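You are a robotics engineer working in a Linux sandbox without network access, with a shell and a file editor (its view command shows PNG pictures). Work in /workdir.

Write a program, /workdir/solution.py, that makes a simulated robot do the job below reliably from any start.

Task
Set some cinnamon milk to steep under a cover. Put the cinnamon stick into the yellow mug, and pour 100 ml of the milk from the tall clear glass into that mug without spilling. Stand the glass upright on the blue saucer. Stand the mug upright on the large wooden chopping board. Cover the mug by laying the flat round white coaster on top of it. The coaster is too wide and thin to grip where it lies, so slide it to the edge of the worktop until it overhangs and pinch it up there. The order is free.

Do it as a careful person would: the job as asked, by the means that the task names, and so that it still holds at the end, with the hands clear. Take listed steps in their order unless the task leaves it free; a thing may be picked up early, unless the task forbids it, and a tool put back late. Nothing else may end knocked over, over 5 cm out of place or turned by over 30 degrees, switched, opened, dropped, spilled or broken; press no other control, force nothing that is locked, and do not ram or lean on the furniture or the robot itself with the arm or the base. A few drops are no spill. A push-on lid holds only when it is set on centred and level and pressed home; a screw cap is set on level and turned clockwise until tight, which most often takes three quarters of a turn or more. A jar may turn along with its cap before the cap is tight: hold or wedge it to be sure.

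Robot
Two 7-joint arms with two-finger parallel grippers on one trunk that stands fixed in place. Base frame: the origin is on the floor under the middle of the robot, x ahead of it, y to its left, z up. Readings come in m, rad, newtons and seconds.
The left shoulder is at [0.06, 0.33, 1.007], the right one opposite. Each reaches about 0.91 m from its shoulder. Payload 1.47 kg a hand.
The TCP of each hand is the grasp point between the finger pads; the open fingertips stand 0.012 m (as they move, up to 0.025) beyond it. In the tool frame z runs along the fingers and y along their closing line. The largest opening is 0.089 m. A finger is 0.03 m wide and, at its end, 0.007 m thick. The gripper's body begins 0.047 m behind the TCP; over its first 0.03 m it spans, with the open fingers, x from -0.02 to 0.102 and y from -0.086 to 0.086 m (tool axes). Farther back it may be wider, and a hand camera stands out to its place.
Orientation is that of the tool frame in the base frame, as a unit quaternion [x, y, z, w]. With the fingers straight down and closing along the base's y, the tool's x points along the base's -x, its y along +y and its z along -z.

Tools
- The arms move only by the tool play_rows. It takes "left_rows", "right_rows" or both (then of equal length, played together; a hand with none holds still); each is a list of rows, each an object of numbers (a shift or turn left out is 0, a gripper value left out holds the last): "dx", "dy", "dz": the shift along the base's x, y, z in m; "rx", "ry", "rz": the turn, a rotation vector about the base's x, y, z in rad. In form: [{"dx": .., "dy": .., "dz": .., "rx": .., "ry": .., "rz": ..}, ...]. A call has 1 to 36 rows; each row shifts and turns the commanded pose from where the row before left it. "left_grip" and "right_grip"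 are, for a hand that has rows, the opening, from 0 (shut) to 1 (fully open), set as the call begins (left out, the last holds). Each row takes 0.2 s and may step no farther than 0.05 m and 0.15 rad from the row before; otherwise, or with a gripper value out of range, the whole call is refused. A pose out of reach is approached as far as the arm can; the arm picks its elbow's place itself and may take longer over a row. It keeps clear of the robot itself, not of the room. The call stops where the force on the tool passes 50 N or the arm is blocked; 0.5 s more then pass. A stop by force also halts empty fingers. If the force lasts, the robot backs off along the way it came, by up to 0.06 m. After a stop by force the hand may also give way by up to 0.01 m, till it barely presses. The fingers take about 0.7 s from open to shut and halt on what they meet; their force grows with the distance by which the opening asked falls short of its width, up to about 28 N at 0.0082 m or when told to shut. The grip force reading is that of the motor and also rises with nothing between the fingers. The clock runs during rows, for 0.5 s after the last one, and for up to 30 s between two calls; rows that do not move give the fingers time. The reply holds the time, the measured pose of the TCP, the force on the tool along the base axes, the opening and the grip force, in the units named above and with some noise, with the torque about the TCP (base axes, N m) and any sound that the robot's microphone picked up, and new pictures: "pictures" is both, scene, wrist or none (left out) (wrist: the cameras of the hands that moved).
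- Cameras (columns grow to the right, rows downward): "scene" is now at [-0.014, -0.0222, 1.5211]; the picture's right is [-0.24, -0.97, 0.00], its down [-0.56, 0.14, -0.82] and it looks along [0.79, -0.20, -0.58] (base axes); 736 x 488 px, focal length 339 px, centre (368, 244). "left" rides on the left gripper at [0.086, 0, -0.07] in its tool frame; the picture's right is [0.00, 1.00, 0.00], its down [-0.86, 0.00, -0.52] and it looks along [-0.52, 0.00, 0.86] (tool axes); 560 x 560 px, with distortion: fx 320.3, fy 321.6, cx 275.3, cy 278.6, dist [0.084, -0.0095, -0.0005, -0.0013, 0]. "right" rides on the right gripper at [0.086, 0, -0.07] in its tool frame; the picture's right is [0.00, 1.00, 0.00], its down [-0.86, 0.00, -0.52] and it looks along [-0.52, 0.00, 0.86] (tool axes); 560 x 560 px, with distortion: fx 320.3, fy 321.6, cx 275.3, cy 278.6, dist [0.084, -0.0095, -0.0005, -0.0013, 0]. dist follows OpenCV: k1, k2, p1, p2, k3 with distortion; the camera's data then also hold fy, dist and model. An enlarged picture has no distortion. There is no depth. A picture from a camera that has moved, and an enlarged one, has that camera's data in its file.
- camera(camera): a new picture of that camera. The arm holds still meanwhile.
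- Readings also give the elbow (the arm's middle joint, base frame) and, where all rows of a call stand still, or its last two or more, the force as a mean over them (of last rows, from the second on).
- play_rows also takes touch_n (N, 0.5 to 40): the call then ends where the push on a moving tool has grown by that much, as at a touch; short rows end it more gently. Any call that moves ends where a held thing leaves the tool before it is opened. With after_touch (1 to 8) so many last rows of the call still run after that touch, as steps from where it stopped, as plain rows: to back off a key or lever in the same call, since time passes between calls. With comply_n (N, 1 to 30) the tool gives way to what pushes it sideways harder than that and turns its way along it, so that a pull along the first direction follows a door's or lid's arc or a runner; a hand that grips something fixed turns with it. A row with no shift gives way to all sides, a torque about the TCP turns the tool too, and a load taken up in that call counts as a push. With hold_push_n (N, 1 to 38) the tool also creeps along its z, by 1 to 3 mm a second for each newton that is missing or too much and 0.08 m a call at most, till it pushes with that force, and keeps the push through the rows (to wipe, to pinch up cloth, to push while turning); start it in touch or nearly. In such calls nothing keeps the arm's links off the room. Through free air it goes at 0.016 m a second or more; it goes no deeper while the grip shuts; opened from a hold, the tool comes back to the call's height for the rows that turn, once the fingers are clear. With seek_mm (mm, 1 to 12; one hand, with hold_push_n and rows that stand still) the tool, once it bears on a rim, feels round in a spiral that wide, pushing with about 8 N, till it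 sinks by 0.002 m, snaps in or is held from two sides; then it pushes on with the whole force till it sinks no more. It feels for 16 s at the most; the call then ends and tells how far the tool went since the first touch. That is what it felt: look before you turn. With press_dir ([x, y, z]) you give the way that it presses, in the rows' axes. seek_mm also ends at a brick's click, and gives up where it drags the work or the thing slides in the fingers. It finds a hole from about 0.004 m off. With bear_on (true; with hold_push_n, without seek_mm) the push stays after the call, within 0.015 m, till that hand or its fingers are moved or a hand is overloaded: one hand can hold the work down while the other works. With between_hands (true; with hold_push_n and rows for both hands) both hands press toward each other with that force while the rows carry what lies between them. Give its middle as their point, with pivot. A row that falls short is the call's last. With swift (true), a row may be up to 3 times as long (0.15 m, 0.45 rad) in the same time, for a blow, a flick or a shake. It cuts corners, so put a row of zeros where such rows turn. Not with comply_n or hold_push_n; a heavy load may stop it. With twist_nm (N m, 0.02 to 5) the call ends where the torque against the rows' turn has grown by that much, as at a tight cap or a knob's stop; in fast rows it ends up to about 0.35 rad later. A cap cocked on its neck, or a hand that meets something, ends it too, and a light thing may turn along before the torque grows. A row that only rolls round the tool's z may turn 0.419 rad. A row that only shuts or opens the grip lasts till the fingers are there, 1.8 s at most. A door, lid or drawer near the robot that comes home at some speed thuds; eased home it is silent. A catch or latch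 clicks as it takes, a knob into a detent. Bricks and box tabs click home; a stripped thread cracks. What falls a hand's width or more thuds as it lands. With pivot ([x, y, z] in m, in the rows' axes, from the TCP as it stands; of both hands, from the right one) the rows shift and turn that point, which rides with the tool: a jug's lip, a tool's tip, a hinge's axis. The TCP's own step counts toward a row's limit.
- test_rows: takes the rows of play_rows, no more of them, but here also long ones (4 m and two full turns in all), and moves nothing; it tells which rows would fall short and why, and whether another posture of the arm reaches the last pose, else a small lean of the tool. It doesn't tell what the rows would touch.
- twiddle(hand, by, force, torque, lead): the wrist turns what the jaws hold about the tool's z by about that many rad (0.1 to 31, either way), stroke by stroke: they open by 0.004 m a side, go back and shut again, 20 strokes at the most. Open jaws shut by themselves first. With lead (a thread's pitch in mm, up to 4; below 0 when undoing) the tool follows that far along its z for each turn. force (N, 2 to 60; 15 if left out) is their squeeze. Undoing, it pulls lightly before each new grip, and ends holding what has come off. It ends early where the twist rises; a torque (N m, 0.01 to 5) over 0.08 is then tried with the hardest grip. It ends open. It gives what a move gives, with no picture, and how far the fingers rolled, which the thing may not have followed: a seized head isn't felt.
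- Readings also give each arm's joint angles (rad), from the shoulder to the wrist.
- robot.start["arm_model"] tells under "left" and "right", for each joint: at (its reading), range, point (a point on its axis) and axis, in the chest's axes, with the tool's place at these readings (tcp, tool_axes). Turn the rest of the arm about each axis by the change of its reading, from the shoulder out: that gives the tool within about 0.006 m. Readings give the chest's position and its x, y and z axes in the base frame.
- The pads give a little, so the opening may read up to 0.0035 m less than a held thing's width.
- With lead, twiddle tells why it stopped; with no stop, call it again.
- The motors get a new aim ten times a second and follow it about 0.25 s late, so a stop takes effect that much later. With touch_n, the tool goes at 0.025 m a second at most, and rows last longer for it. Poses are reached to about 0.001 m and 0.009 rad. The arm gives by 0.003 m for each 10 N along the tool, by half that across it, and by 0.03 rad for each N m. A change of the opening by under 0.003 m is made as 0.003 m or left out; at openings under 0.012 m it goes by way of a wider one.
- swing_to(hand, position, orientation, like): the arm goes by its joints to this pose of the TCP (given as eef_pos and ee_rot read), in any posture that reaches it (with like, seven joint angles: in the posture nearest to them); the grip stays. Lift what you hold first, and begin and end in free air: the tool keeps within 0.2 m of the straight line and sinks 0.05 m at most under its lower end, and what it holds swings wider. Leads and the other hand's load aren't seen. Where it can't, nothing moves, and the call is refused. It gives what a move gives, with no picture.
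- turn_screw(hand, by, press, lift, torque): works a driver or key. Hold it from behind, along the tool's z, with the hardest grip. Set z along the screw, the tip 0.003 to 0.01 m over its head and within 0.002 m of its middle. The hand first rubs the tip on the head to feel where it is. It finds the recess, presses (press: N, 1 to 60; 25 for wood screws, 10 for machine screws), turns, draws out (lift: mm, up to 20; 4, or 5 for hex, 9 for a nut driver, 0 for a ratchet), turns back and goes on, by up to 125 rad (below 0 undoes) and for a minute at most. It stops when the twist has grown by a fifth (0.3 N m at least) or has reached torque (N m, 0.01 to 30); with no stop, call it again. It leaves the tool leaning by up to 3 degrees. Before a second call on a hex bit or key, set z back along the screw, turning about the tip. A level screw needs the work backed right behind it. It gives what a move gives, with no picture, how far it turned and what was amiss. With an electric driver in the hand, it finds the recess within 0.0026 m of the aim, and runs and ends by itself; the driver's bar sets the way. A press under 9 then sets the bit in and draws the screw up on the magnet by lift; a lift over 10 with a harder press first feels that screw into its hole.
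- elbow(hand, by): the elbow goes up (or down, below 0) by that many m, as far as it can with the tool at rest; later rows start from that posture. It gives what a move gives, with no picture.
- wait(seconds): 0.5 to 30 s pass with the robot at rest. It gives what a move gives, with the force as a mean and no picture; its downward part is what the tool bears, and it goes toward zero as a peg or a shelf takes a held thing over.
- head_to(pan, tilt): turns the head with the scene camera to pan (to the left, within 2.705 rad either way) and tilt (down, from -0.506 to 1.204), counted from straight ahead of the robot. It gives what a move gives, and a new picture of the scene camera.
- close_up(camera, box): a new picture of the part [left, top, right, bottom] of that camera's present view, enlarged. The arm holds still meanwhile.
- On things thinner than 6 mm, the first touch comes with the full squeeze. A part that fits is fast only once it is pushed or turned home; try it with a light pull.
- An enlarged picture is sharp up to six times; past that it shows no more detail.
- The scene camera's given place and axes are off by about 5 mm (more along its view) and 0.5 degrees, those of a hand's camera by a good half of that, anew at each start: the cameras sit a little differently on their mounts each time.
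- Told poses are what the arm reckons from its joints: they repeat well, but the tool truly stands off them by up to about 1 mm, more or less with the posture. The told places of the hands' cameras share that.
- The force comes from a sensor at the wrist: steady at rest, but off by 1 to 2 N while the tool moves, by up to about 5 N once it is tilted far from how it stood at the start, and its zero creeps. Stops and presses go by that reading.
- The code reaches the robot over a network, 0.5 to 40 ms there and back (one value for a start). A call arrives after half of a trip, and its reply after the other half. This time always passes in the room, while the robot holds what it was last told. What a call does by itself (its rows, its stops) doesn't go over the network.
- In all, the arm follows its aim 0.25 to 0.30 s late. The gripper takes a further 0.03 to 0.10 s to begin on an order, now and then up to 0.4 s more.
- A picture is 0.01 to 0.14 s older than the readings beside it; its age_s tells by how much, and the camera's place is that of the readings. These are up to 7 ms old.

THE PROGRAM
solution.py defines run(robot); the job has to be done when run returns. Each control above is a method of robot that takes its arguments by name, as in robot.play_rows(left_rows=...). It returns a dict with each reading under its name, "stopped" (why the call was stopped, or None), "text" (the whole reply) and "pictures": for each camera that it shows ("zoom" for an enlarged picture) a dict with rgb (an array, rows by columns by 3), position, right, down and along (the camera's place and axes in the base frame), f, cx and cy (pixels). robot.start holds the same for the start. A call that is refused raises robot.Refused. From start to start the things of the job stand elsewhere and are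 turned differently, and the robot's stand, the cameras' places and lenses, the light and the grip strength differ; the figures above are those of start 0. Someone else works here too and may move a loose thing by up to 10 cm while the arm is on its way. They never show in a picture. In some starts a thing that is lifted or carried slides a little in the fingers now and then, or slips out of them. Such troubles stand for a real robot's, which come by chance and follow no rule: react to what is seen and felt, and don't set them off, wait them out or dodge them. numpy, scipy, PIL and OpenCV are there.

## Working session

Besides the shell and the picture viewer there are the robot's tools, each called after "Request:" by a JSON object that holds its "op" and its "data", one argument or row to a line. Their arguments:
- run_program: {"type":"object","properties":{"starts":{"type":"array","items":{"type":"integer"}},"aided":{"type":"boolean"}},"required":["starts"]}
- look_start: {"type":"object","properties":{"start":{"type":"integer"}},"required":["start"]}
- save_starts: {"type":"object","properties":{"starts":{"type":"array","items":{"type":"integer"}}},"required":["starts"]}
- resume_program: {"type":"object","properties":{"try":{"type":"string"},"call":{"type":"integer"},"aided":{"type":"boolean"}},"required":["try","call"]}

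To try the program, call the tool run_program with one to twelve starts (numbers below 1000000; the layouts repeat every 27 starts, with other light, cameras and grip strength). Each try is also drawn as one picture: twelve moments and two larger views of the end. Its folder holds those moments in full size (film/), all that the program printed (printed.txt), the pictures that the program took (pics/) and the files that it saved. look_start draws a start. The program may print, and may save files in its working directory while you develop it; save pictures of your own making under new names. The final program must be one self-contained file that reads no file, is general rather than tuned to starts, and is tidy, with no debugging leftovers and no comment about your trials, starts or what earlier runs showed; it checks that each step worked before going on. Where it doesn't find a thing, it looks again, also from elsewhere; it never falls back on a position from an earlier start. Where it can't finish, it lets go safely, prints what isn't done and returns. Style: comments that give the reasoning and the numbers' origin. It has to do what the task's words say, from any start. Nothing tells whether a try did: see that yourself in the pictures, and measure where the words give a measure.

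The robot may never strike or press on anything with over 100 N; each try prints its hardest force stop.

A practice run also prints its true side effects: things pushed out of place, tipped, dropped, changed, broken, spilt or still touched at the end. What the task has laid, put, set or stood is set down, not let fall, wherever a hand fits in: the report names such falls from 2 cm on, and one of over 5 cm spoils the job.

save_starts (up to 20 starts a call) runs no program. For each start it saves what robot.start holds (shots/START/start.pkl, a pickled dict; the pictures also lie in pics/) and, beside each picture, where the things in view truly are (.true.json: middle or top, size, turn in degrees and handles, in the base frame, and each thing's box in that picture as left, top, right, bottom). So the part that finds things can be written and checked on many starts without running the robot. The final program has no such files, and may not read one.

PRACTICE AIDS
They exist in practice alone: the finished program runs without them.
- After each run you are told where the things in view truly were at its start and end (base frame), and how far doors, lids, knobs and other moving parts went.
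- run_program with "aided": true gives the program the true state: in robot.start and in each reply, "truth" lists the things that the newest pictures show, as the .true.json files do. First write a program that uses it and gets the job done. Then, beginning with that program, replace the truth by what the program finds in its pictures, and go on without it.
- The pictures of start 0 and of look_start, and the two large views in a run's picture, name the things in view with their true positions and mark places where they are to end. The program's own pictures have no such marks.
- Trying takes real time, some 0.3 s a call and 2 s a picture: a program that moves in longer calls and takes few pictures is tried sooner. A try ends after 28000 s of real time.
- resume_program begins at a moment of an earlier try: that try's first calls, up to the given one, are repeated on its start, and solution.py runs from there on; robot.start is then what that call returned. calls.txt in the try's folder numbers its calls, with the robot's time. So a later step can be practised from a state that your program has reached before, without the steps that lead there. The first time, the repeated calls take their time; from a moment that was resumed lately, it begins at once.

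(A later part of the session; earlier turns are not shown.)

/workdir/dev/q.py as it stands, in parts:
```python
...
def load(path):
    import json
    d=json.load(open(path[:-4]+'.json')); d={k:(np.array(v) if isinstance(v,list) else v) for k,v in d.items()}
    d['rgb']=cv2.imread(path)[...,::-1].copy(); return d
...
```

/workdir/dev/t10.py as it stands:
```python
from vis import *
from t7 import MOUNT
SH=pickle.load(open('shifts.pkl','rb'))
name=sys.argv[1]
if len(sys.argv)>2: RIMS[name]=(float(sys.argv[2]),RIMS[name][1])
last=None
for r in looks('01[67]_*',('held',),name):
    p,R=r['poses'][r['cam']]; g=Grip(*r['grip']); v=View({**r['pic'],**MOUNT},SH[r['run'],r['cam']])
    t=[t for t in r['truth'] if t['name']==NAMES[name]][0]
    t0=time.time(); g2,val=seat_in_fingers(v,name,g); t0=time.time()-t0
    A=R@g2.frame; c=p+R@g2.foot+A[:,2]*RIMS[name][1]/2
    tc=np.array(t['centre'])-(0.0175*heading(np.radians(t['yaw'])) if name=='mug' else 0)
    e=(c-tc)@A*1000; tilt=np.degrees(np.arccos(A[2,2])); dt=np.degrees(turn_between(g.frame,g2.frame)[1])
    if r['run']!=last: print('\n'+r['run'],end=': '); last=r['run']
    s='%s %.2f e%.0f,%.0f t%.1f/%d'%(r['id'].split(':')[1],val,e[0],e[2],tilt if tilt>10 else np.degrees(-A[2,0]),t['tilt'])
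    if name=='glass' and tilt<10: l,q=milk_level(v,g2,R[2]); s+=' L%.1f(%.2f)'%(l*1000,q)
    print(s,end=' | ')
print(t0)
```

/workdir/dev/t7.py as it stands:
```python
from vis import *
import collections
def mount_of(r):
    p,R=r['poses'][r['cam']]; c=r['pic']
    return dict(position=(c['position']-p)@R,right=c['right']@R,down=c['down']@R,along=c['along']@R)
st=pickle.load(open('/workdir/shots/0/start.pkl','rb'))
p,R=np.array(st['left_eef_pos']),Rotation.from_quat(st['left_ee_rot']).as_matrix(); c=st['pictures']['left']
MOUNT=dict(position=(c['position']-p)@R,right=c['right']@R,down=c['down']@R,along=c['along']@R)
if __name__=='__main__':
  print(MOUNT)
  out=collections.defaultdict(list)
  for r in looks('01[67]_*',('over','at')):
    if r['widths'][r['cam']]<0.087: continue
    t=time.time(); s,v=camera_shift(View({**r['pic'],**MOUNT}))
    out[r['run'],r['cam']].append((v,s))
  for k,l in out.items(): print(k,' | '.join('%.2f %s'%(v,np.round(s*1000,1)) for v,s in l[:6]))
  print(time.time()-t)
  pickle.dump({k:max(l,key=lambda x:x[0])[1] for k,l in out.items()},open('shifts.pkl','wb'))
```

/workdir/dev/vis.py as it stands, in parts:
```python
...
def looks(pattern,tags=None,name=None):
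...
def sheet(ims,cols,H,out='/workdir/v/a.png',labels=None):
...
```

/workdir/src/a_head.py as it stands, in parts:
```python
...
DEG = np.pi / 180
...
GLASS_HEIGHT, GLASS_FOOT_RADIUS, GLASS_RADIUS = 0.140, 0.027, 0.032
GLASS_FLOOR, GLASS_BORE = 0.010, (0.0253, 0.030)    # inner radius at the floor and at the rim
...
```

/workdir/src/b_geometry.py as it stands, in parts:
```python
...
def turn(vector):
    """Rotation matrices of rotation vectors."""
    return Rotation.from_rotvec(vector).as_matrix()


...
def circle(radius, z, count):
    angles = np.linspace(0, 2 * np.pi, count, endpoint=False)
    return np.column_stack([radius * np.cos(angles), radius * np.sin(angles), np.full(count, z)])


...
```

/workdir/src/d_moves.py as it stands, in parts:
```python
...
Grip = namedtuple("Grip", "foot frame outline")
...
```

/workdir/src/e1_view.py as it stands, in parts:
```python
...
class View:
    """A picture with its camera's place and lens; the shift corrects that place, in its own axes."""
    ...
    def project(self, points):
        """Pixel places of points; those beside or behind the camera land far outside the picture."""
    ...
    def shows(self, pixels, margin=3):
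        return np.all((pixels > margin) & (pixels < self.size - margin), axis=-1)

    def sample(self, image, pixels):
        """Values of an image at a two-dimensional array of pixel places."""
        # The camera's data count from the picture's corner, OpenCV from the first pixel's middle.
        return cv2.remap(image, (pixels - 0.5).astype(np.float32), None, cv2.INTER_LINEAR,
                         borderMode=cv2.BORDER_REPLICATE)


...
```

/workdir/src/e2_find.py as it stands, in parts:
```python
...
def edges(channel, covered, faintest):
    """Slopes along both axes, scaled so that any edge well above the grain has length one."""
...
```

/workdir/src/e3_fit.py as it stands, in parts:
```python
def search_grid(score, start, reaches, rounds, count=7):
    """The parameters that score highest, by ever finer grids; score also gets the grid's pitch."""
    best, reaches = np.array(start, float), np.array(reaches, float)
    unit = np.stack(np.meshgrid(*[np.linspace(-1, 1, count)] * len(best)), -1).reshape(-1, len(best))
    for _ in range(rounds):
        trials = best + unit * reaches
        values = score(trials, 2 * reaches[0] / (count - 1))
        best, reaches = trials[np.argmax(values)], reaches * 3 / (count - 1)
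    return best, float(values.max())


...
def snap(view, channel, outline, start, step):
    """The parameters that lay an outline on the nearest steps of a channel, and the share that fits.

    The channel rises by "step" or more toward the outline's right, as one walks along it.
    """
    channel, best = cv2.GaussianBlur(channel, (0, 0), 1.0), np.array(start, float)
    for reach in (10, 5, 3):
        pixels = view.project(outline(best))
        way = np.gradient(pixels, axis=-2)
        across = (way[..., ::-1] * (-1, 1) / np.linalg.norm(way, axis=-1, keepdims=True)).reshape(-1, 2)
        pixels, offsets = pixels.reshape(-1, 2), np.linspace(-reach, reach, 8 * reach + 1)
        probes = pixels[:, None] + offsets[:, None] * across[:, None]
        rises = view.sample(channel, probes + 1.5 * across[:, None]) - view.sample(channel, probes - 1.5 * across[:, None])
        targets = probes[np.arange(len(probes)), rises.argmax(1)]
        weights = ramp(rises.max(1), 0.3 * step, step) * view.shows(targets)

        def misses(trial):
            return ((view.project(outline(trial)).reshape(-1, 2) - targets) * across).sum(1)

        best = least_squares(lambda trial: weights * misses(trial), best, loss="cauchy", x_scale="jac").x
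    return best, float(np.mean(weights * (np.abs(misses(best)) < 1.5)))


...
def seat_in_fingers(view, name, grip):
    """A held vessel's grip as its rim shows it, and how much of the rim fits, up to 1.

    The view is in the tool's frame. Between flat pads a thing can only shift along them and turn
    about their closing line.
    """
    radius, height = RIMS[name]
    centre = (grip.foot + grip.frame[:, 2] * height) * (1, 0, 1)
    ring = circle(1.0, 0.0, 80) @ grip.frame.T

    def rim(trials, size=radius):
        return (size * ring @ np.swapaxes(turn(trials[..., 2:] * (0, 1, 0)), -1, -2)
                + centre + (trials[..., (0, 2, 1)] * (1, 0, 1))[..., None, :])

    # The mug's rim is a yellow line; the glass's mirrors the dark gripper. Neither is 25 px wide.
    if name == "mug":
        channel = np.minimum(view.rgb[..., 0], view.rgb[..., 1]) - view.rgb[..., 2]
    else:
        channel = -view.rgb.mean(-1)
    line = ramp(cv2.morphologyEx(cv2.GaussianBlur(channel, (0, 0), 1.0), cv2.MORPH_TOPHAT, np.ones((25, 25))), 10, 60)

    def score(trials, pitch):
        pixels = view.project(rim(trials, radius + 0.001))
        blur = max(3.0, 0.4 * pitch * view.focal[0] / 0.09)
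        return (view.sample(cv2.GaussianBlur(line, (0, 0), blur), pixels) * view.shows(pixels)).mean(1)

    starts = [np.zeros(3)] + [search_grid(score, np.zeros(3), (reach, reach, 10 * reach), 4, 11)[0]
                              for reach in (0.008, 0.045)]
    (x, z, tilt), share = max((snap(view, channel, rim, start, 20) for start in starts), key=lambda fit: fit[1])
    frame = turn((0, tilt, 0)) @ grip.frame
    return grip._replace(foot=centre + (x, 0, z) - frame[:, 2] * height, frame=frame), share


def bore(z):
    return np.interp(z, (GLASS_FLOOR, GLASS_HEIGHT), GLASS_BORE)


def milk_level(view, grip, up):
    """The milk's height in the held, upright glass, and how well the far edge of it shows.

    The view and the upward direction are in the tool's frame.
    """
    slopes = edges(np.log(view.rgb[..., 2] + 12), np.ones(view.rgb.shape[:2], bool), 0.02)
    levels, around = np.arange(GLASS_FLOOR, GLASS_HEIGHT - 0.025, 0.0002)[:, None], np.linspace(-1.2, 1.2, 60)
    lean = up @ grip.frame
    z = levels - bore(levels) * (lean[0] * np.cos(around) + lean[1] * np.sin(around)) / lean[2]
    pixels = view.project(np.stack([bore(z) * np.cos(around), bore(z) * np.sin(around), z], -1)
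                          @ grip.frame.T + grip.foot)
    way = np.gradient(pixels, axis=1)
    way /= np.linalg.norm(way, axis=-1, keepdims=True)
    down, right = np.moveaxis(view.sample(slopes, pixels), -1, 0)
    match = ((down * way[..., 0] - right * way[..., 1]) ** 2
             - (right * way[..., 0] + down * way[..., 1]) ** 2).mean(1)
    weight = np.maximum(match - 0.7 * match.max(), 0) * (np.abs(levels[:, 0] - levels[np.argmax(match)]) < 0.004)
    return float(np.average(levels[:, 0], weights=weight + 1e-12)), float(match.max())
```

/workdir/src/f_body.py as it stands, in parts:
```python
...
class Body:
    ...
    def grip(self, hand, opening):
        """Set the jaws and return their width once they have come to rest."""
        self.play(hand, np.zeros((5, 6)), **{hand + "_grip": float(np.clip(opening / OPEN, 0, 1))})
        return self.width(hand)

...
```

```bash
cd /workdir && export OMP_NUM_THREADS=1 && python - <<'E'
s=open('src/e3_fit.py').read()
s=s.replace('''        return (size * ring @ np.swapaxes(turn(trials[..., 2:] * (0, 1, 0)), -1, -2)
                + centre + (trials[..., (0, 2, 1)] * (1, 0, 1))[..., None, :])''','''        return size * ring @ np.swapaxes(turn(trials[..., 3:] * (0, 1, 0)), -1, -2) + centre + trials[..., None, :3]''')
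s=s.replace('''    starts = [np.zeros(3)] + [search_grid(score, np.zeros(3), (reach, reach, 10 * reach), 4, 11)[0]
                              for reach in (0.008, 0.045)]
    (x, z, tilt), share = max((snap(view, channel, rim, start, 20) for start in starts), key=lambda fit: fit[1])
    frame = turn((0, tilt, 0)) @ grip.frame
    return grip._replace(foot=centre + (x, 0, z) - frame[:, 2] * height, frame=frame), share''','''    starts = [np.zeros(4)] + [search_grid(score, np.zeros(4), (reach, 0, reach, 10 * reach), 4, 11)[0]
                              for reach in (0.008, 0.045)]
    best, share = max((snap(view, channel, rim, start, 20) for start in starts), key=lambda fit: fit[1])
    frame = turn((0, best[3], 0)) @ grip.frame
    return grip._replace(foot=centre + best[:3] - frame[:, 2] * height, frame=frame), share''')
s=s.replace('''    unit = np.stack(np.meshgrid(*[np.linspace(-1, 1, count)] * len(best)), -1).reshape(-1, len(best))''','''    unit = np.stack(np.meshgrid(*[np.linspace(-1, 1, count if reach else 1) for reach in reaches]), -1)''')
s=s.replace("trials = best + unit * reaches","trials = best + unit.reshape(-1, len(best)) * reaches")
s=s.replace("    centre = (grip.foot + grip.frame[:, 2] * height) * (1, 0, 1)","    centre = grip.foot + grip.frame[:, 2] * height")
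open('src/e3_fit.py','w').write(s)
E
cd dev; sed -i "s/e%.0f,%.0f t/e%.0f,%.1f,%.0f t/; s/val,e\[0\],e\[2\]/val,e[0],1000*(g2.foot+g2.frame[:,2]*RIMS[name][1])[1],e[2]/" t10.py; python t10.py mug; python t10.py glass
```

```text
016_start3: 6 1.00 e1,0.2,-1 t0.2/0 | 7 0.70 e-3,-1.0,1 t1.8/0 | 
016_start7: 6 0.74 e1,0.1,-1 t-1.2/0 | 7 0.74 e1,0.1,-0 t-0.3/1 | 
017_start0: 6 0.67 e2,-0.0,-2 t-3.1/0 | 7 0.67 e2,-0.0,-1 t-2.9/0 | 8 1.00 e1,0.0,-1 t0.5/0 | 
017_start1: 6 1.00 e0,-0.2,0 t0.4/0 | 7 1.00 e-0,-0.2,0 t0.5/0 | 8 1.00 e-1,-0.2,-0 t0.5/0 | 
017_start23: 6 1.00 e0,0.2,-1 t0.3/0 | 7 1.00 e1,0.2,-1 t0.5/0 | 8 1.00 e1,0.1,-1 t1.1/2 | 9 1.00 e1,0.1,-1 t1.1/2 | 10 1.00 e0,0.1,-0 t1.6/1 | 11 1.00 e0,0.1,-0 t1.4/1 | 12 1.00 e-0,0.1,0 t1.9/2 | 18 1.00 e1,-0.1,-1 t0.3/0 | 19 1.00 e1,-0.1,-0 t0.6/0 | 20 0.74 e1,0.1,0 t-0.9/2 | 
017_start3: 6 1.00 e-0,0.2,-0 t0.3/0 | 7 1.00 e-0,0.2,-0 t0.2/0 | 8 1.00 e1,0.2,-1 t-0.1/0 | 
017_start5: 6 0.76 e0,0.0,1 t-1.1/0 | 7 0.76 e1,0.0,1 t-1.0/0 | 8 0.75 e1,0.1,0 t-1.5/0 | 
017_start6: 6 1.00 e0,0.2,-1 t0.4/0 | 7 1.00 e1,0.2,-1 t0.6/0 | 8 0.80 e-1,-0.1,-0 t1.7/1 | 9 0.80 e-1,-0.1,-0 t1.6/1 | 10 0.81 e-0,-0.1,-0 t2.0/1 | 16 1.00 e0,0.1,-1 t0.3/0 | 17 1.00 e1,0.1,-1 t0.3/0 | 18 1.00 e0,0.1,-1 t0.6/0 | 
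017_start9: 6 1.00 e0,-0.2,-1 t-0.2/0 | 7 1.00 e-0,-0.2,-2 t-0.1/0 | 8 1.00 e1,-0.2,-1 t-0.6/0 | 0.16614270210266113

016_start3: 16 0.72 e1,0.3,-0 t-0.2/0 L76.1(0.70) | 18 0.64 e-0,0.1,2 t24.4/25 | 19 0.91 e60,0.2,-36 t25.4/50 | 
016_start7: 16 0.64 e3,-0.0,0 t-1.3/0 L79.6(0.54) | 18 0.77 e2,0.2,0 t-1.5/0 L80.3(0.75) | 19 0.70 e0,0.3,-0 t40.3/40 | 20 0.64 e2,0.3,1 t64.6/66 | 21 0.77 e2,0.2,-0 t-1.1/0 L78.4(0.78) | 22 0.64 e2,0.3,-0 t38.9/40 | 23 0.70 e2,0.3,0 t72.1/73 | 24 0.71 e2,0.2,0 t-1.7/0 L49.5(0.72) | 25 0.76 e2,0.2,-0 t-1.1/0 L51.1(0.86) | 
017_start0: 13 0.74 e0,0.1,-1 t0.1/0 L82.5(0.65) | 14 0.68 e2,0.1,-1 t-0.8/0 L80.9(0.64) | 15 0.85 e0,0.0,-1 t0.1/0 L83.2(0.84) | 17 0.83 e-0,0.1,-0 t30.2/30 | 18 0.88 e1,0.1,-0 t45.1/45 | 19 0.80 e0,0.1,-0 t55.2/55 | 20 0.84 e1,0.1,-0 t60.3/60 | 21 0.62 e1,0.1,-1 t73.6/74 | 22 0.78 e1,0.1,-0 t55.1/55 | 23 0.83 e1,0.1,-1 t-0.0/0 L56.2(0.76) | 24 0.83 e1,0.1,-1 t-0.1/0 L56.2(0.76) | 25 0.66 e2,0.2,-0 t-1.4/0 L49.6(0.47) | 
017_start1: 13 0.74 e-1,-0.1,1 t0.3/0 L86.9(0.50) | 14 0.74 e-1,-0.1,1 t0.2/0 L86.9(0.49) | 15 0.86 e-1,-0.1,1 t0.2/0 L86.5(0.75) | 17 0.87 e-1,-0.1,1 t30.0/30 | 18 0.74 e-1,-0.1,1 t45.0/45 | 19 0.70 e-1,-0.1,0 t55.3/55 | 20 0.58 e-0,-0.1,1 t59.7/60 | 21 0.67 e-0,-0.1,1 t74.2/74 | 22 0.68 e-0,-0.1,1 t54.7/55 | 23 0.82 e-1,-0.1,1 t-0.1/0 L51.1(0.81) | 24 0.83 e-1,-0.1,1 t-0.2/0 L51.1(0.81) | 25 0.72 e-1,0.1,0 t-0.1/1 L52.0(0.57) | 
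017_start23: 25 0.71 e0,0.0,0 t0.3/0 L78.2(0.76) | 26 0.70 e1,0.0,0 t-0.0/0 L78.5(0.73) | 27 0.61 e3,0.0,-0 t-2.6/0 L75.0(0.74) | 29 0.83 e0,0.0,-0 t30.1/30 | 30 0.72 e-0,0.0,0 t45.0/45 | 31 0.70 e0,0.0,0 t55.0/55 | 32 0.72 e1,0.0,-0 t59.6/60 | 33 0.71 e1,0.1,0 t73.2/74 | 34 0.69 e0,0.0,0 t54.6/55 | 35 0.61 e4,0.1,-1 t-3.2/0 L43.6(0.67) | 36 0.60 e4,0.1,-1 t-3.2/0 L43.7(0.68) | 37 0.70 e-0,0.0,-0 t-0.6/1 L50.7(0.79) | 
017_start3: 13 0.72 e0,0.1,-0 t-0.0/0 L76.4(0.65) | 14 0.71 e1,0.1,0 t-0.0/0 L76.3(0.65) | 15 1.00 e-0,0.2,1 t0.2/0 L76.0(0.74) | 16 1.00 e-0,0.2,2 t0.2/0 L75.9(0.74) | 17 1.00 e0,0.2,2 t0.2/0 L75.9(0.73) | 18 1.00 e-0,0.1,2 t0.2/0 L75.9(0.73) | 19 1.00 e-0,0.1,1 t-0.5/1 L75.9(0.77) | 25 0.72 e-0,0.2,0 t-0.2/0 L76.3(0.68) | 26 0.72 e1,0.2,0 t-0.1/0 L76.3(0.66) | 27 0.96 e-0,0.2,1 t0.4/0 L76.2(0.80) | 29 0.77 e-1,0.2,0 t30.5/30 | 30 0.76 e-0,0.2,1 t45.1/45 | 31 0.73 e0,0.2,0 t54.9/55 | 32 0.74 e0,0.2,1 t60.2/61 | 33 0.70 e1,0.2,0 t73.2/74 | 34 0.71 e1,0.2,1 t54.9/55 | 35 0.94 e0,0.2,0 t0.2/0 L50.3(0.54) | 36 0.94 e0,0.2,0 t0.2/0 L50.3(0.54) | 37 0.75 e0,0.2,0 t0.4/0 L50.7(0.72) | 
017_start5: 13 0.57 e2,0.2,2 t-1.7/0 L92.6(0.51) | 14 0.57 e3,0.3,2 t-1.7/0 L92.6(0.37) | 15 0.70 e3,0.3,1 t-1.8/0 L92.2(0.74) | 17 0.67 e0,0.3,0 t30.2/30 | 18 0.69 e0,0.2,1 t44.8/45 | 19 0.64 e-0,0.3,1 t54.7/55 | 20 0.69 e-0,0.3,1 t59.5/60 | 21 0.69 e-0,0.3,1 t73.5/74 | 22 0.72 e-1,0.3,1 t55.3/55 | 23 0.73 e2,0.4,1 t-2.0/1 L48.5(0.54) | 24 0.75 e2,0.4,1 t-2.0/1 L48.6(0.54) | 25 0.73 e1,0.4,1 t-1.6/0 L49.2(0.55) | 
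017_start6: 23 0.74 e-0,0.0,-0 t0.3/0 L78.9(0.58) | 24 0.74 e0,0.1,-1 t0.5/0 L78.8(0.61) | 25 0.93 e-0,0.1,-0 t0.5/0 L79.4(0.84) | 27 0.81 e0,0.1,-1 t30.2/30 | 28 0.66 e2,0.7,-0 t43.4/45 | 29 0.65 e1,0.6,-0 t53.7/54 | 30 0.70 e2,1.0,0 t57.8/59 | 31 0.69 e1,1.0,1 t71.6/73 | 32 0.64 e2,1.0,-0 t52.8/54 | 33 0.77 e0,0.9,0 t-1.9/2 L54.0(0.71) | 34 0.77 e0,0.9,0 t-1.9/2 L54.0(0.70) | 35 0.64 e1,1.0,-0 t-2.1/2 L52.6(0.45) | 
017_start9: 13 0.76 e0,-0.3,-0 t-0.7/0 L81.4(0.79) | 14 0.81 e1,-0.3,-1 t-1.6/0 L80.1(0.82) | 15 0.85 e-1,-0.4,-1 t-0.6/0 L82.6(0.79) | 17 0.80 e0,-0.4,-1 t29.6/30 | 18 0.73 e0,-0.4,-0 t44.5/45 | 19 0.70 e0,-0.5,-0 t54.2/55 | 20 0.69 e2,-0.5,-0 t58.3/60 | 21 0.77 e2,-0.6,-0 t71.3/73 | 22 0.66 e2,-0.6,-0 t52.9/55 | 23 0.82 e-1,-0.6,-0 t-1.5/1 L56.8(0.68) | 24 0.82 e-1,-0.6,-0 t-1.5/1 L56.8(0.68) | 25 0.72 e0,-0.7,-1 t-0.9/1 L56.7(0.75) | 0.1900336742401123
```

```bash
cd /workdir && export OMP_NUM_THREADS=1 && python - <<'E'
s=open('src/e3_fit.py').read()
s=s.replace("for reach in (10, 5, 3):","for reach in (20, 10, 5, 3):")
s=s.replace('''loss="cauchy", x_scale="jac").x''','''loss="cauchy", f_scale=reach / 3, x_scale="jac").x''')
open('src/e3_fit.py','w').write(s)
E
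cd dev;  python t10.py mug; python t10.py glass
```

```text
016_start3: 6 0.72 e-2,-1.0,1 t1.8/0 | 7 0.70 e-3,-1.0,1 t1.8/0 | 
016_start7: 6 0.80 e1,0.1,-1 t-1.1/0 | 7 0.74 e1,0.1,-0 t-0.4/1 | 
017_start0: 6 1.00 e1,0.0,-1 t0.4/0 | 7 1.00 e1,0.0,-1 t0.5/0 | 8 1.00 e0,0.0,-1 t0.5/0 | 
017_start1: 6 1.00 e0,-0.2,-0 t0.4/0 | 7 1.00 e-0,-0.2,0 t0.5/0 | 8 1.00 e-0,-0.2,-0 t0.5/0 | 
017_start23: 6 1.00 e0,0.2,-1 t0.4/0 | 7 1.00 e1,0.2,-1 t0.4/0 | 8 1.00 e1,0.1,-1 t1.1/2 | 9 1.00 e1,0.1,-1 t1.1/2 | 10 1.00 e0,0.1,-0 t1.7/1 | 11 1.00 e0,0.1,-0 t1.4/1 | 12 1.00 e-0,0.1,0 t1.9/2 | 18 1.00 e1,-0.1,-1 t0.2/0 | 19 1.00 e1,-0.1,-0 t0.5/0 | 20 1.00 e1,-0.0,0 t2.2/2 | 
017_start3: 6 0.73 e-3,-1.0,2 t3.1/0 | 7 0.69 e-4,-1.0,2 t3.2/0 | 8 0.69 e-3,-1.1,2 t2.8/0 | 
017_start5: 6 0.75 e0,0.0,1 t-1.1/0 | 7 0.75 e1,0.0,1 t-0.9/0 | 8 0.75 e1,0.1,0 t-1.5/0 | 
017_start6: 6 0.68 e-3,-1.2,1 t3.1/0 | 7 0.70 e-3,-1.2,1 t3.2/0 | 8 0.80 e-1,-0.1,-0 t1.6/1 | 9 0.80 e-1,-0.1,-0 t1.8/1 | 10 0.81 e-0,-0.1,-0 t1.8/1 | 16 0.67 e-3,-1.3,1 t1.8/0 | 17 0.69 e-2,-1.3,1 t1.9/0 | 18 0.69 e-3,-1.3,0 t1.9/0 | 
017_start9: 6 1.00 e0,-0.2,-1 t-0.2/0 | 7 1.00 e-0,-0.2,-2 t-0.1/0 | 8 1.00 e1,-0.2,-1 t-0.6/0 | 0.16247272491455078

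016_start3: 16 0.72 e1,0.3,-0 t-0.2/0 L76.2(0.70) | 18 0.65 e-0,0.1,2 t24.3/25 | 19 0.90 e60,0.2,-36 t25.4/50 | 
016_start7: 16 0.64 e3,0.0,0 t-1.3/0 L79.6(0.55) | 18 0.71 e2,0.2,0 t-1.9/0 L79.7(0.75) | 19 0.70 e0,0.3,-0 t40.2/40 | 20 0.65 e2,0.3,1 t64.6/66 | 21 0.70 e2,0.2,-0 t-1.5/0 L77.7(0.78) | 22 0.64 e1,0.2,-0 t39.6/40 | 23 0.71 e2,0.3,0 t72.1/73 | 24 0.71 e2,0.2,0 t-1.7/0 L49.5(0.72) | 25 0.69 e3,0.2,-0 t-1.6/0 L49.7(0.85) | 
017_start0: 13 0.55 e2,0.1,-0 t-1.5/0 L80.3(0.62) | 14 0.62 e3,0.1,-1 t-1.3/0 L80.1(0.62) | 15 0.85 e0,0.0,-1 t0.1/0 L83.2(0.84) | 17 0.82 e-0,0.1,-0 t30.2/30 | 18 0.88 e1,0.1,-0 t45.1/45 | 19 0.79 e0,0.1,-0 t55.2/55 | 20 0.84 e1,0.1,-0 t60.3/60 | 21 0.64 e1,0.1,-1 t73.6/74 | 22 0.78 e1,0.1,-0 t55.1/55 | 23 0.83 e1,0.1,-1 t-0.1/0 L56.2(0.76) | 24 0.83 e1,0.1,-1 t-0.1/0 L56.2(0.76) | 25 0.64 e2,0.2,-1 t-1.5/0 L49.4(0.48) | 
017_start1: 13 0.74 e-1,-0.1,1 t0.2/0 L86.9(0.50) | 14 0.74 e-1,-0.1,1 t0.3/0 L86.9(0.49) | 15 0.86 e-1,-0.1,1 t0.2/0 L86.5(0.75) | 17 0.87 e-1,-0.1,1 t30.0/30 | 18 0.74 e-1,-0.1,1 t44.9/45 | 19 0.70 e-1,-0.1,0 t55.2/55 | 20 0.49 e-4,0.7,2 t61.5/60 | 21 0.66 e-0,-0.1,1 t74.2/74 | 22 0.68 e-0,-0.1,1 t54.6/55 | 23 0.83 e-1,-0.1,1 t-0.1/0 L51.1(0.81) | 24 0.83 e-1,-0.1,1 t-0.1/0 L51.2(0.81) | 25 0.72 e-1,0.1,0 t-0.2/1 L51.8(0.57) | 
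017_start23: 25 0.71 e0,0.0,0 t0.3/0 L78.2(0.76) | 26 0.70 e1,-0.0,0 t-0.1/0 L78.4(0.73) | 27 0.60 e3,0.0,-0 t-2.6/0 L74.9(0.74) | 29 0.83 e0,0.0,-0 t30.1/30 | 30 0.72 e0,0.0,0 t44.9/45 | 31 0.62 e2,0.0,1 t53.8/55 | 32 0.72 e1,0.0,-0 t59.6/60 | 33 0.66 e2,0.1,0 t72.9/74 | 34 0.63 e2,0.1,0 t53.4/55 | 35 0.60 e4,0.1,-1 t-3.2/0 L43.6(0.67) | 36 0.61 e4,0.1,-1 t-3.2/0 L43.7(0.68) | 37 0.70 e-0,0.1,-0 t-0.6/1 L50.7(0.79) | 
017_start3: 13 0.72 e0,0.2,-0 t-0.1/0 L76.3(0.65) | 14 0.71 e1,0.1,0 t-0.0/0 L76.3(0.65) | 15 1.00 e-0,0.2,1 t0.2/0 L76.0(0.74) | 16 1.00 e-0,0.2,1 t0.2/0 L75.9(0.74) | 17 1.00 e0,0.1,2 t0.2/0 L75.9(0.73) | 18 1.00 e-0,0.2,2 t0.2/0 L75.9(0.73) | 19 1.00 e-0,0.1,1 t-0.5/1 L76.0(0.77) | 25 0.72 e-0,0.2,0 t-0.1/0 L76.3(0.68) | 26 0.72 e1,0.2,0 t-0.1/0 L76.3(0.66) | 27 0.96 e-0,0.2,1 t0.4/0 L76.2(0.80) | 29 0.77 e-1,0.2,0 t30.5/30 | 30 0.76 e-0,0.2,1 t45.0/45 | 31 0.73 e0,0.2,0 t55.0/55 | 32 0.72 e2,0.2,1 t59.1/61 | 33 0.69 e1,0.2,0 t73.2/74 | 34 0.66 e2,0.2,1 t53.9/55 | 35 0.94 e0,0.2,0 t0.3/0 L50.3(0.54) | 36 0.94 e0,0.2,0 t0.2/0 L50.3(0.54) | 37 0.75 e0,0.2,0 t0.4/0 L50.7(0.72) | 
017_start5: 13 0.59 e2,0.2,2 t-1.7/0 L92.6(0.51) | 14 0.59 e3,0.2,2 t-1.7/0 L92.6(0.38) | 15 0.68 e3,0.3,1 t-1.8/0 L92.3(0.74) | 17 0.67 e0,0.3,0 t30.2/30 | 18 0.69 e0,0.2,1 t44.9/45 | 19 0.65 e-0,0.3,1 t54.7/55 | 20 0.68 e-0,0.3,1 t59.5/60 | 21 0.69 e-0,0.3,1 t73.5/74 | 22 0.71 e-1,0.3,1 t55.4/55 | 23 0.74 e2,0.4,1 t-2.1/1 L48.4(0.54) | 24 0.74 e2,0.4,1 t-2.0/1 L48.5(0.54) | 25 0.74 e1,0.4,1 t-1.6/0 L49.1(0.54) | 
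017_start6: 23 0.74 e-0,0.1,-0 t0.3/0 L78.8(0.58) | 24 0.74 e0,0.1,-1 t0.5/0 L78.8(0.61) | 25 0.93 e-0,0.0,-0 t0.5/0 L79.4(0.83) | 27 0.81 e0,0.1,-1 t30.2/30 | 28 0.65 e2,0.7,-0 t43.4/45 | 29 0.70 e2,0.7,-0 t53.0/54 | 30 0.70 e2,1.0,0 t57.8/59 | 31 0.71 e1,1.0,1 t71.6/73 | 32 0.65 e2,1.0,-0 t52.8/54 | 33 0.77 e0,0.9,0 t-1.9/2 L54.1(0.70) | 34 0.77 e0,0.9,0 t-1.8/2 L54.1(0.70) | 35 0.63 e1,1.0,-0 t-2.2/2 L52.5(0.45) | 
017_start9: 13 0.76 e0,-0.3,-0 t-0.6/0 L81.5(0.79) | 14 0.74 e2,-0.3,-1 t-2.0/0 L79.5(0.82) | 15 0.84 e-0,-0.4,-1 t-0.7/0 L82.5(0.79) | 17 0.80 e0,-0.4,-1 t29.6/30 | 18 0.73 e0,-0.4,-0 t44.4/45 | 19 0.60 e2,-0.4,0 t52.8/55 | 20 0.66 e2,-0.5,-0 t57.8/60 | 21 0.78 e2,-0.6,-0 t71.3/73 | 22 0.65 e2,-0.6,-0 t52.9/55 | 23 0.68 e2,-0.7,-0 t-3.4/1 L51.6(0.68) | 24 0.67 e2,-0.7,-0 t-3.4/1 L51.6(0.68) | 25 0.72 e0,-0.7,-1 t-1.0/1 L56.6(0.75) | 0.17850804328918457
```

```bash
cd /workdir/dev && export OMP_NUM_THREADS=1 && cat > t11.py <<'E'
from vis import *
from t7 import MOUNT
SH=pickle.load(open('shifts.pkl','rb'))
ims=[];lab=[]
for r in looks('01[67]_*',('held',)):
    if r['id'] not in sys.argv[1:]: continue
    name=r['name']
    v=View({**r['pic'],**MOUNT},SH[r['run'],r['cam']]); g=Grip(*r['grip']); K=3
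    g,val=seat_in_fingers(v,name,g)
    im=cv2.resize(255*(v.rgb/255)**0.7,None,fx=K,fy=K,interpolation=cv2.INTER_CUBIC)
    for u in v.project(circle(*RIMS[name],80)@g.frame.T+g.foot): cv2.circle(im,(int(u[0]*K),int(u[1]*K)),2,(255,0,0),-1)
    ims.append(im[110*K:530*K,40*K:520*K]); lab.append(r['id']+' %.2f'%val)
sheet(ims,3,570,labels=lab)
E
python t11.py 017_5:6 017_23:27 017_5:15 017_3:6 016_3:19 017_9:23
```

```text
(no output)
```

View /workdir/v/a.png

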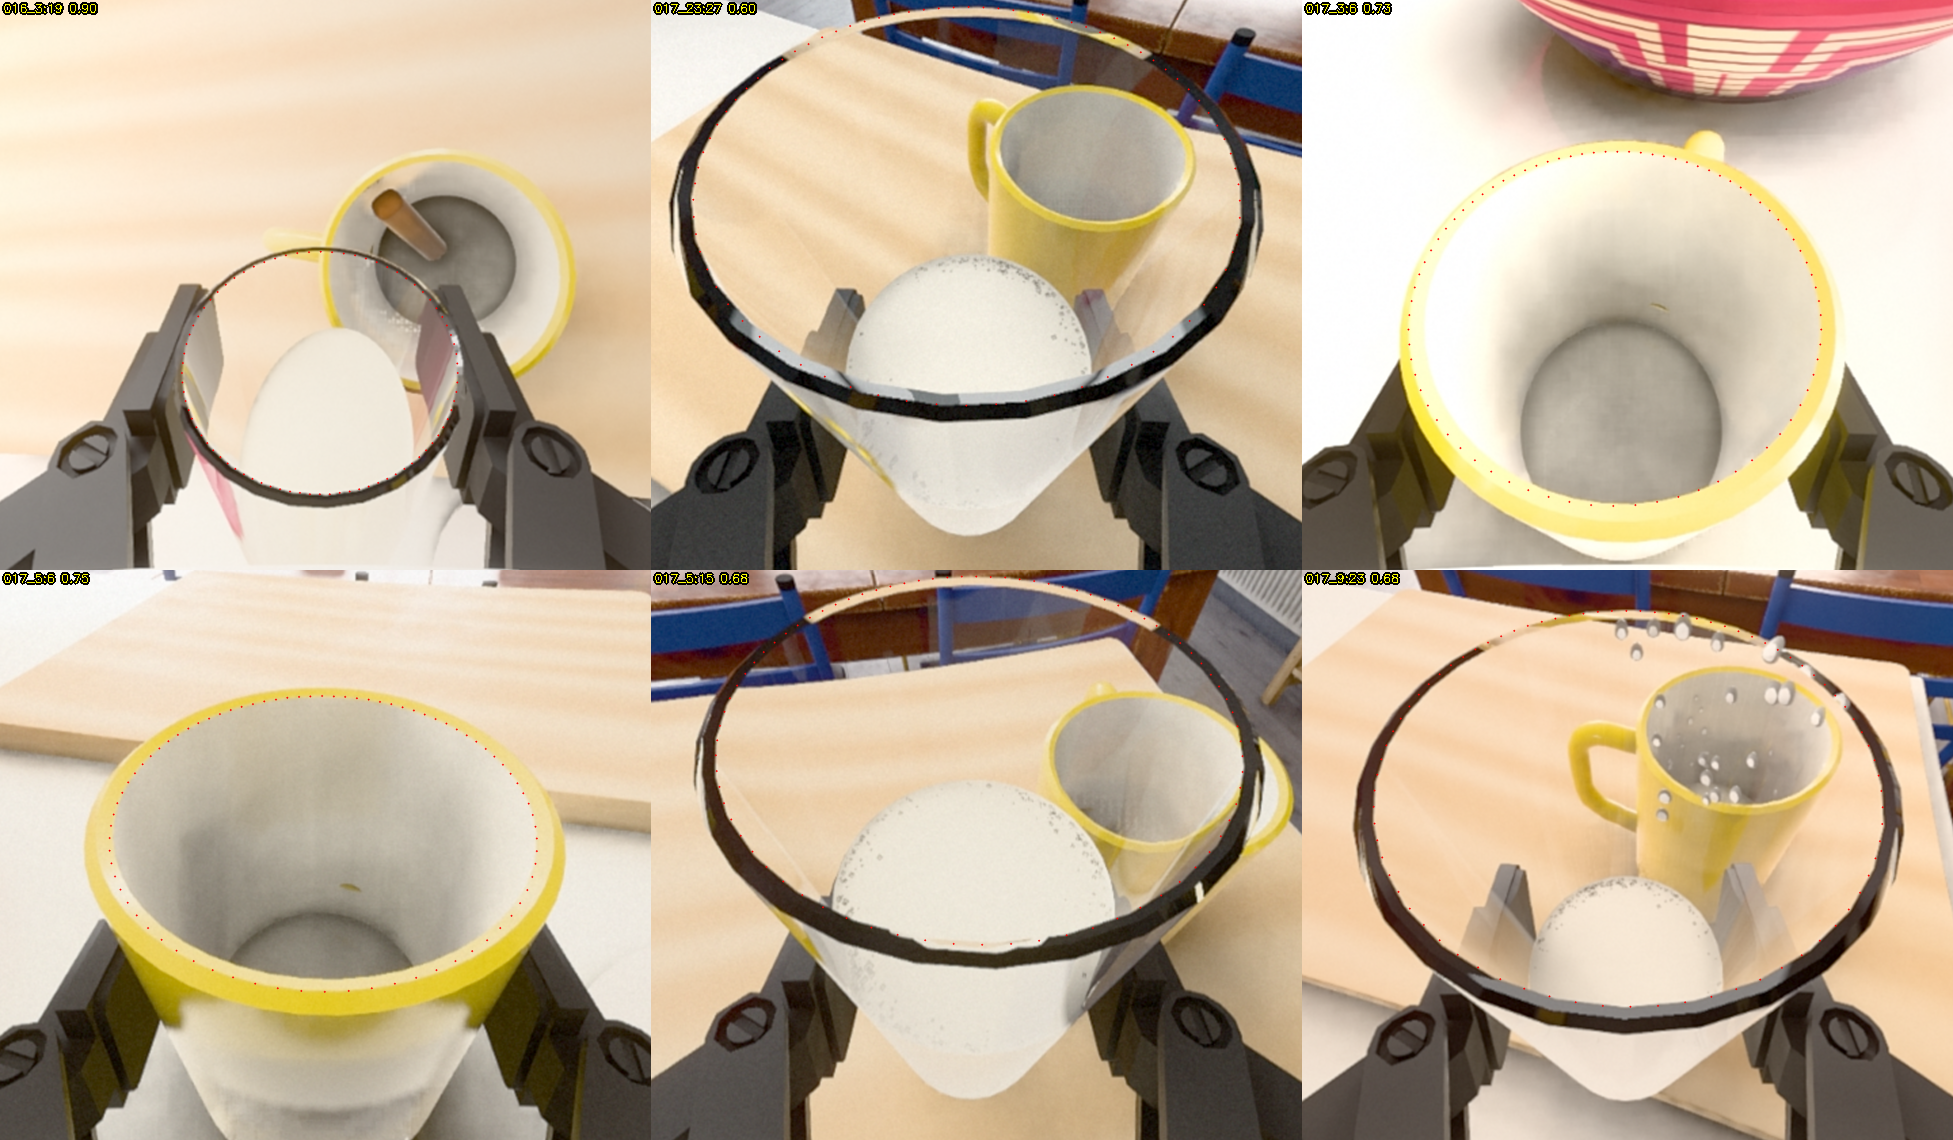

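```bash
cd /workdir && export OMP_NUM_THREADS=1 && python - <<'E'
s=open('src/e3_fit.py').read()
s=s.replace("for reach in (20, 10, 5, 3):","for reach in (12, 6, 3):")
s=s.replace('''        channel = np.minimum(view.rgb[..., 0], view.rgb[..., 1]) - view.rgb[..., 2]
''','''        channel = np.minimum(np.minimum(view.rgb[..., 0], view.rgb[..., 1]) - view.rgb[..., 2], 70)
''')
s=s.replace('''    frame = turn((0, best[3], 0)) @ grip.frame
    return''','''    tilt = best[3]
    if name == "glass":
        # The rim's facets leave the tilt unsure by 3 degrees; the near edge of the foot settles it.
        tilts = tilt + np.arange(-6, 6, 0.1) * DEG
        foot = (circle(FOOTR, -height, 80)[24:57] @ grip.frame.T) @ np.swapaxes(turn(np.outer(tilts, (0, 1, 0))), 1, 2)
        found, match = best_line(view, foot + centre + best[:3], tilts)
        view.dbg = match
        tilt = found if match > 0.3 else tilt
    frame = turn((0, tilt, 0)) @ grip.frame
    return''')
a=s.index('def milk_level')
s=s[:a]+'''def milk_level(view, grip, up):
    """The milk's height in the held, upright glass, and how well the far edge of it shows.

    The view and the upward direction are in the tool's frame.
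    """
    levels, around = np.arange(GLASS_FLOOR, GLASS_HEIGHT - 0.025, 0.0002), np.linspace(-1.2, 1.2, 60)
    lean = up @ grip.frame
    z = levels[:, None] - np.outer(bore(levels), lean[0] * np.cos(around) + lean[1] * np.sin(around)) / lean[2]
    return best_line(view, np.stack([bore(z) * np.cos(around), bore(z) * np.sin(around), z], -1)
                     @ grip.frame.T + grip.foot, levels)


'''
s=s.replace('RIMS = ','''def best_line(view, lines, labels):
    """Of closely spaced lines, the label of the one that an edge runs along, and the match, up to 1."""
    # Milk differs most from the board and the mug in the blue channel.
    slopes = edges(np.log(view.rgb[..., 2] + 12), np.ones(view.rgb.shape[:2], bool), 0.015)
    pixels = view.project(lines)
    way = np.gradient(pixels, axis=1)
    way = way[..., ::-1] / np.linalg.norm(way, axis=-1, keepdims=True)
    slopes = view.sample(slopes, pixels)
    match = (((slopes ** 2).sum(-1) - 2 * (slopes * way).sum(-1) ** 2) * view.shows(pixels)).mean(1)
    near = np.abs(np.arange(len(match)) - np.argmax(match)) < 20
    weight = np.maximum(match - 0.7 * match.max(), 0) * near
    return float(np.average(labels, weights=weight + 1e-12)), float(match.max())


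FOOTR = 0.0255
RIMS = ''',1)
open('src/e3_fit.py','w').write(s)
E
cd dev; sed -i "s/    print(s,end=' | ')/    if name=='glass': s+=' F%.2f'%v.dbg\n    if tilt<10 or 58<tilt: print(s,end=' | ')/" t10.py;  python t10.py mug; python t10.py glass
```

```text
016_start3: 6 1.00 e1,0.1,-1 t0.3/0 | 7 1.00 e0,0.1,-1 t0.5/0 | 
016_start7: 6 1.00 e1,0.0,-1 t0.7/0 | 7 0.96 e1,0.1,-0 t1.4/1 | 
017_start0: 6 1.00 e1,-0.1,-2 t0.3/0 | 7 1.00 e1,-0.1,-1 t0.4/0 | 8 1.00 e1,-0.0,-2 t0.7/0 | 
017_start1: 6 1.00 e0,-0.3,-0 t0.6/0 | 7 1.00 e-0,-0.3,-0 t0.7/0 | 8 1.00 e-0,-0.3,-1 t0.7/0 | 
017_start23: 6 1.00 e0,0.1,-1 t0.7/0 | 7 1.00 e1,0.1,-2 t0.7/0 | 8 1.00 e1,-0.0,-1 t1.4/2 | 9 1.00 e1,0.0,-1 t1.4/2 | 10 1.00 e0,-0.0,-1 t1.8/1 | 11 1.00 e0,-0.0,-1 t1.6/1 | 12 1.00 e-0,-0.0,-1 t1.9/2 | 18 1.00 e1,-0.1,-1 t0.5/0 | 19 1.00 e1,-0.1,-1 t0.7/0 | 20 1.00 e1,-0.0,-0 t2.2/2 | 
017_start3: 6 1.00 e-0,0.0,-1 t0.5/0 | 7 1.00 e-0,0.1,-0 t0.2/0 | 8 1.00 e1,0.1,-1 t-0.1/0 | 
017_start5: 6 0.96 e0,0.3,1 t0.6/0 | 7 0.97 e0,0.3,1 t0.8/0 | 8 0.93 e1,0.3,0 t0.2/0 | 
017_start6: 6 1.00 e0,0.0,-2 t0.8/0 | 7 1.00 e0,0.0,-2 t0.9/0 | 8 0.80 e-1,-0.1,-1 t1.9/1 | 9 0.80 e-1,-0.1,-1 t2.1/1 | 10 0.80 e-0,-0.1,-1 t2.0/1 | 16 1.00 e0,-0.0,-1 t0.6/0 | 17 1.00 e1,-0.0,-1 t0.7/0 | 18 1.00 e0,0.0,-2 t0.9/0 | 
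017_start9: 6 1.00 e0,-0.4,-2 t0.2/0 | 7 1.00 e-0,-0.4,-2 t0.2/0 | 8 1.00 e1,-0.4,-2 t-0.3/0 | 0.1506638526916504

016_start3: 16 0.72 e1,0.3,-0 t-0.1/0 L76.3(0.78) F0.14 | 
016_start7: 16 0.64 e1,0.0,0 t0.1/0 L81.4(0.63) F0.30 | 18 0.71 e-0,0.2,0 t-0.3/0 L81.7(0.73) F0.69 | 20 0.65 e0,0.3,1 t65.9/66 F0.36 | 21 0.71 e0,0.2,-0 t0.1/0 L80.0(0.77) F0.66 | 23 0.73 e1,0.3,0 t73.3/73 F0.44 | 24 0.73 e0,0.2,0 t-0.1/0 L53.7(0.67) F0.65 | 25 0.69 e1,0.2,-0 t-0.0/0 L53.5(0.90) F0.66 | 
017_start0: 13 0.74 e0,0.1,-1 t0.1/0 L82.6(0.70) F0.50 | 14 0.70 e1,0.1,-1 t0.3/0 L82.3(0.70) F0.49 | 15 0.85 e0,0.0,-1 t0.1/0 L83.1(0.84) F0.53 | 20 0.84 e1,0.1,-0 t60.0/60 F0.58 | 21 0.64 e0,0.1,-1 t73.6/74 F0.58 | 23 0.83 e1,0.1,-1 t-0.1/0 L56.2(0.76) F0.51 | 24 0.83 e1,0.1,-1 t-0.1/0 L56.2(0.76) F0.51 | 25 0.62 e-0,0.2,-0 t0.4/0 L54.9(0.44) F0.46 | 
017_start1: 13 0.74 e-1,-0.1,1 t0.0/0 L86.7(0.57) F0.70 | 14 0.74 e-1,-0.1,1 t0.0/0 L86.7(0.57) F0.58 | 15 0.86 e0,-0.1,1 t-0.5/0 L85.8(0.74) F0.69 | 20 0.58 e-0,-0.1,1 t59.7/60 F0.52 | 21 0.67 e0,-0.1,1 t74.1/74 F0.38 | 23 0.82 e0,-0.1,1 t-1.2/0 L48.4(0.80) F0.71 | 24 0.82 e0,-0.1,1 t-1.2/0 L48.4(0.80) F0.71 | 25 0.72 e-1,0.1,1 t-0.1/1 L52.1(0.62) F0.53 | 
017_start23: 25 0.71 e1,0.0,0 t0.1/0 L78.1(0.80) F0.63 | 26 0.70 e1,0.0,0 t-0.1/0 L78.4(0.78) F0.52 | 27 0.60 e-1,0.0,-0 t-0.0/0 L78.6(0.71) F0.65 | 32 0.64 e1,0.0,-0 t59.7/60 F0.45 | 33 0.65 e0,0.1,0 t73.8/74 F0.68 | 35 0.67 e0,0.1,-0 t-0.5/0 L50.8(0.65) F0.65 | 36 0.66 e0,0.1,-0 t-0.5/0 L50.9(0.66) F0.64 | 37 0.70 e0,0.0,-0 t-0.6/1 L50.6(0.81) F0.58 | 
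017_start3: 13 0.72 e0,0.1,-0 t-0.1/0 L76.3(0.73) F0.66 | 14 0.71 e1,0.1,0 t-0.1/0 L76.1(0.73) F0.56 | 15 1.00 e0,0.2,1 t-0.1/0 L75.5(0.82) F0.62 | 16 1.00 e0,0.2,2 t-0.1/0 L75.5(0.82) F0.62 | 17 1.00 e0,0.2,2 t-0.0/0 L75.5(0.82) F0.63 | 18 1.00 e0,0.2,2 t-0.1/0 L75.4(0.82) F0.62 | 19 1.00 e-0,0.1,1 t-0.5/1 L75.9(0.84) F0.18 | 25 0.72 e0,0.2,0 t-0.2/0 L76.2(0.76) F0.64 | 26 0.72 e1,0.2,0 t-0.2/0 L76.2(0.74) F0.51 | 27 0.96 e0,0.2,1 t0.1/0 L75.8(0.81) F0.73 | 32 0.72 e2,0.2,1 t59.1/61 F0.16 | 33 0.70 e-0,0.2,0 t74.1/74 F0.51 | 35 0.94 e1,0.2,0 t-0.0/0 L49.8(0.55) F0.72 | 36 0.94 e1,0.2,0 t-0.0/0 L49.9(0.55) F0.73 | 37 0.75 e0,0.2,0 t0.3/0 L50.3(0.75) F0.68 | 
017_start5: 13 0.57 e0,0.2,2 t0.2/0 L94.2(0.53) F0.65 | 14 0.59 e1,0.2,2 t-0.1/0 L94.0(0.40) F0.59 | 15 0.75 e0,0.3,1 t-0.0/0 L93.8(0.72) F0.63 | 20 0.68 e-0,0.3,1 t59.4/60 F0.23 | 21 0.69 e-1,0.3,1 t73.8/74 F0.51 | 23 0.74 e0,0.4,1 t-0.5/1 L52.0(0.53) F0.61 | 24 0.74 e0,0.4,1 t-0.5/1 L52.0(0.52) F0.62 | 25 0.74 e-1,0.4,1 t0.0/0 L53.1(0.57) F0.60 | 
017_start6: 23 0.74 e0,0.1,-0 t0.0/0 L78.6(0.64) F0.69 | 24 0.74 e0,0.1,-1 t0.3/0 L78.6(0.67) F0.64 | 25 0.93 e-0,0.1,-0 t0.3/0 L79.1(0.86) F0.65 | 30 0.70 e1,1.0,0 t58.6/59 F0.57 | 31 0.69 e0,1.0,1 t72.3/73 F0.68 | 33 0.77 e0,0.9,0 t-2.2/2 L53.3(0.75) F0.40 | 34 0.77 e0,0.9,0 t-2.2/2 L53.3(0.74) F0.41 | 35 0.63 e-0,1.0,-0 t-1.4/2 L55.0(0.47) F0.35 | 
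017_start9: 13 0.76 e0,-0.3,-0 t-0.4/0 L81.8(0.83) F0.61 | 14 0.73 e-0,-0.3,-1 t-0.5/0 L81.6(0.84) F0.56 | 15 0.84 e-0,-0.4,-1 t-0.6/0 L82.6(0.79) F0.60 | 21 0.77 e9,-0.6,-1 t66.2/73 F0.32 | 23 0.69 e-0,-0.7,-0 t-1.6/1 L56.1(0.68) F0.55 | 24 0.68 e-0,-0.7,-0 t-1.6/1 L56.1(0.68) F0.56 | 25 0.72 e0,-0.6,-1 t-1.2/1 L56.2(0.78) F0.52 | 0.18475747108459473
```

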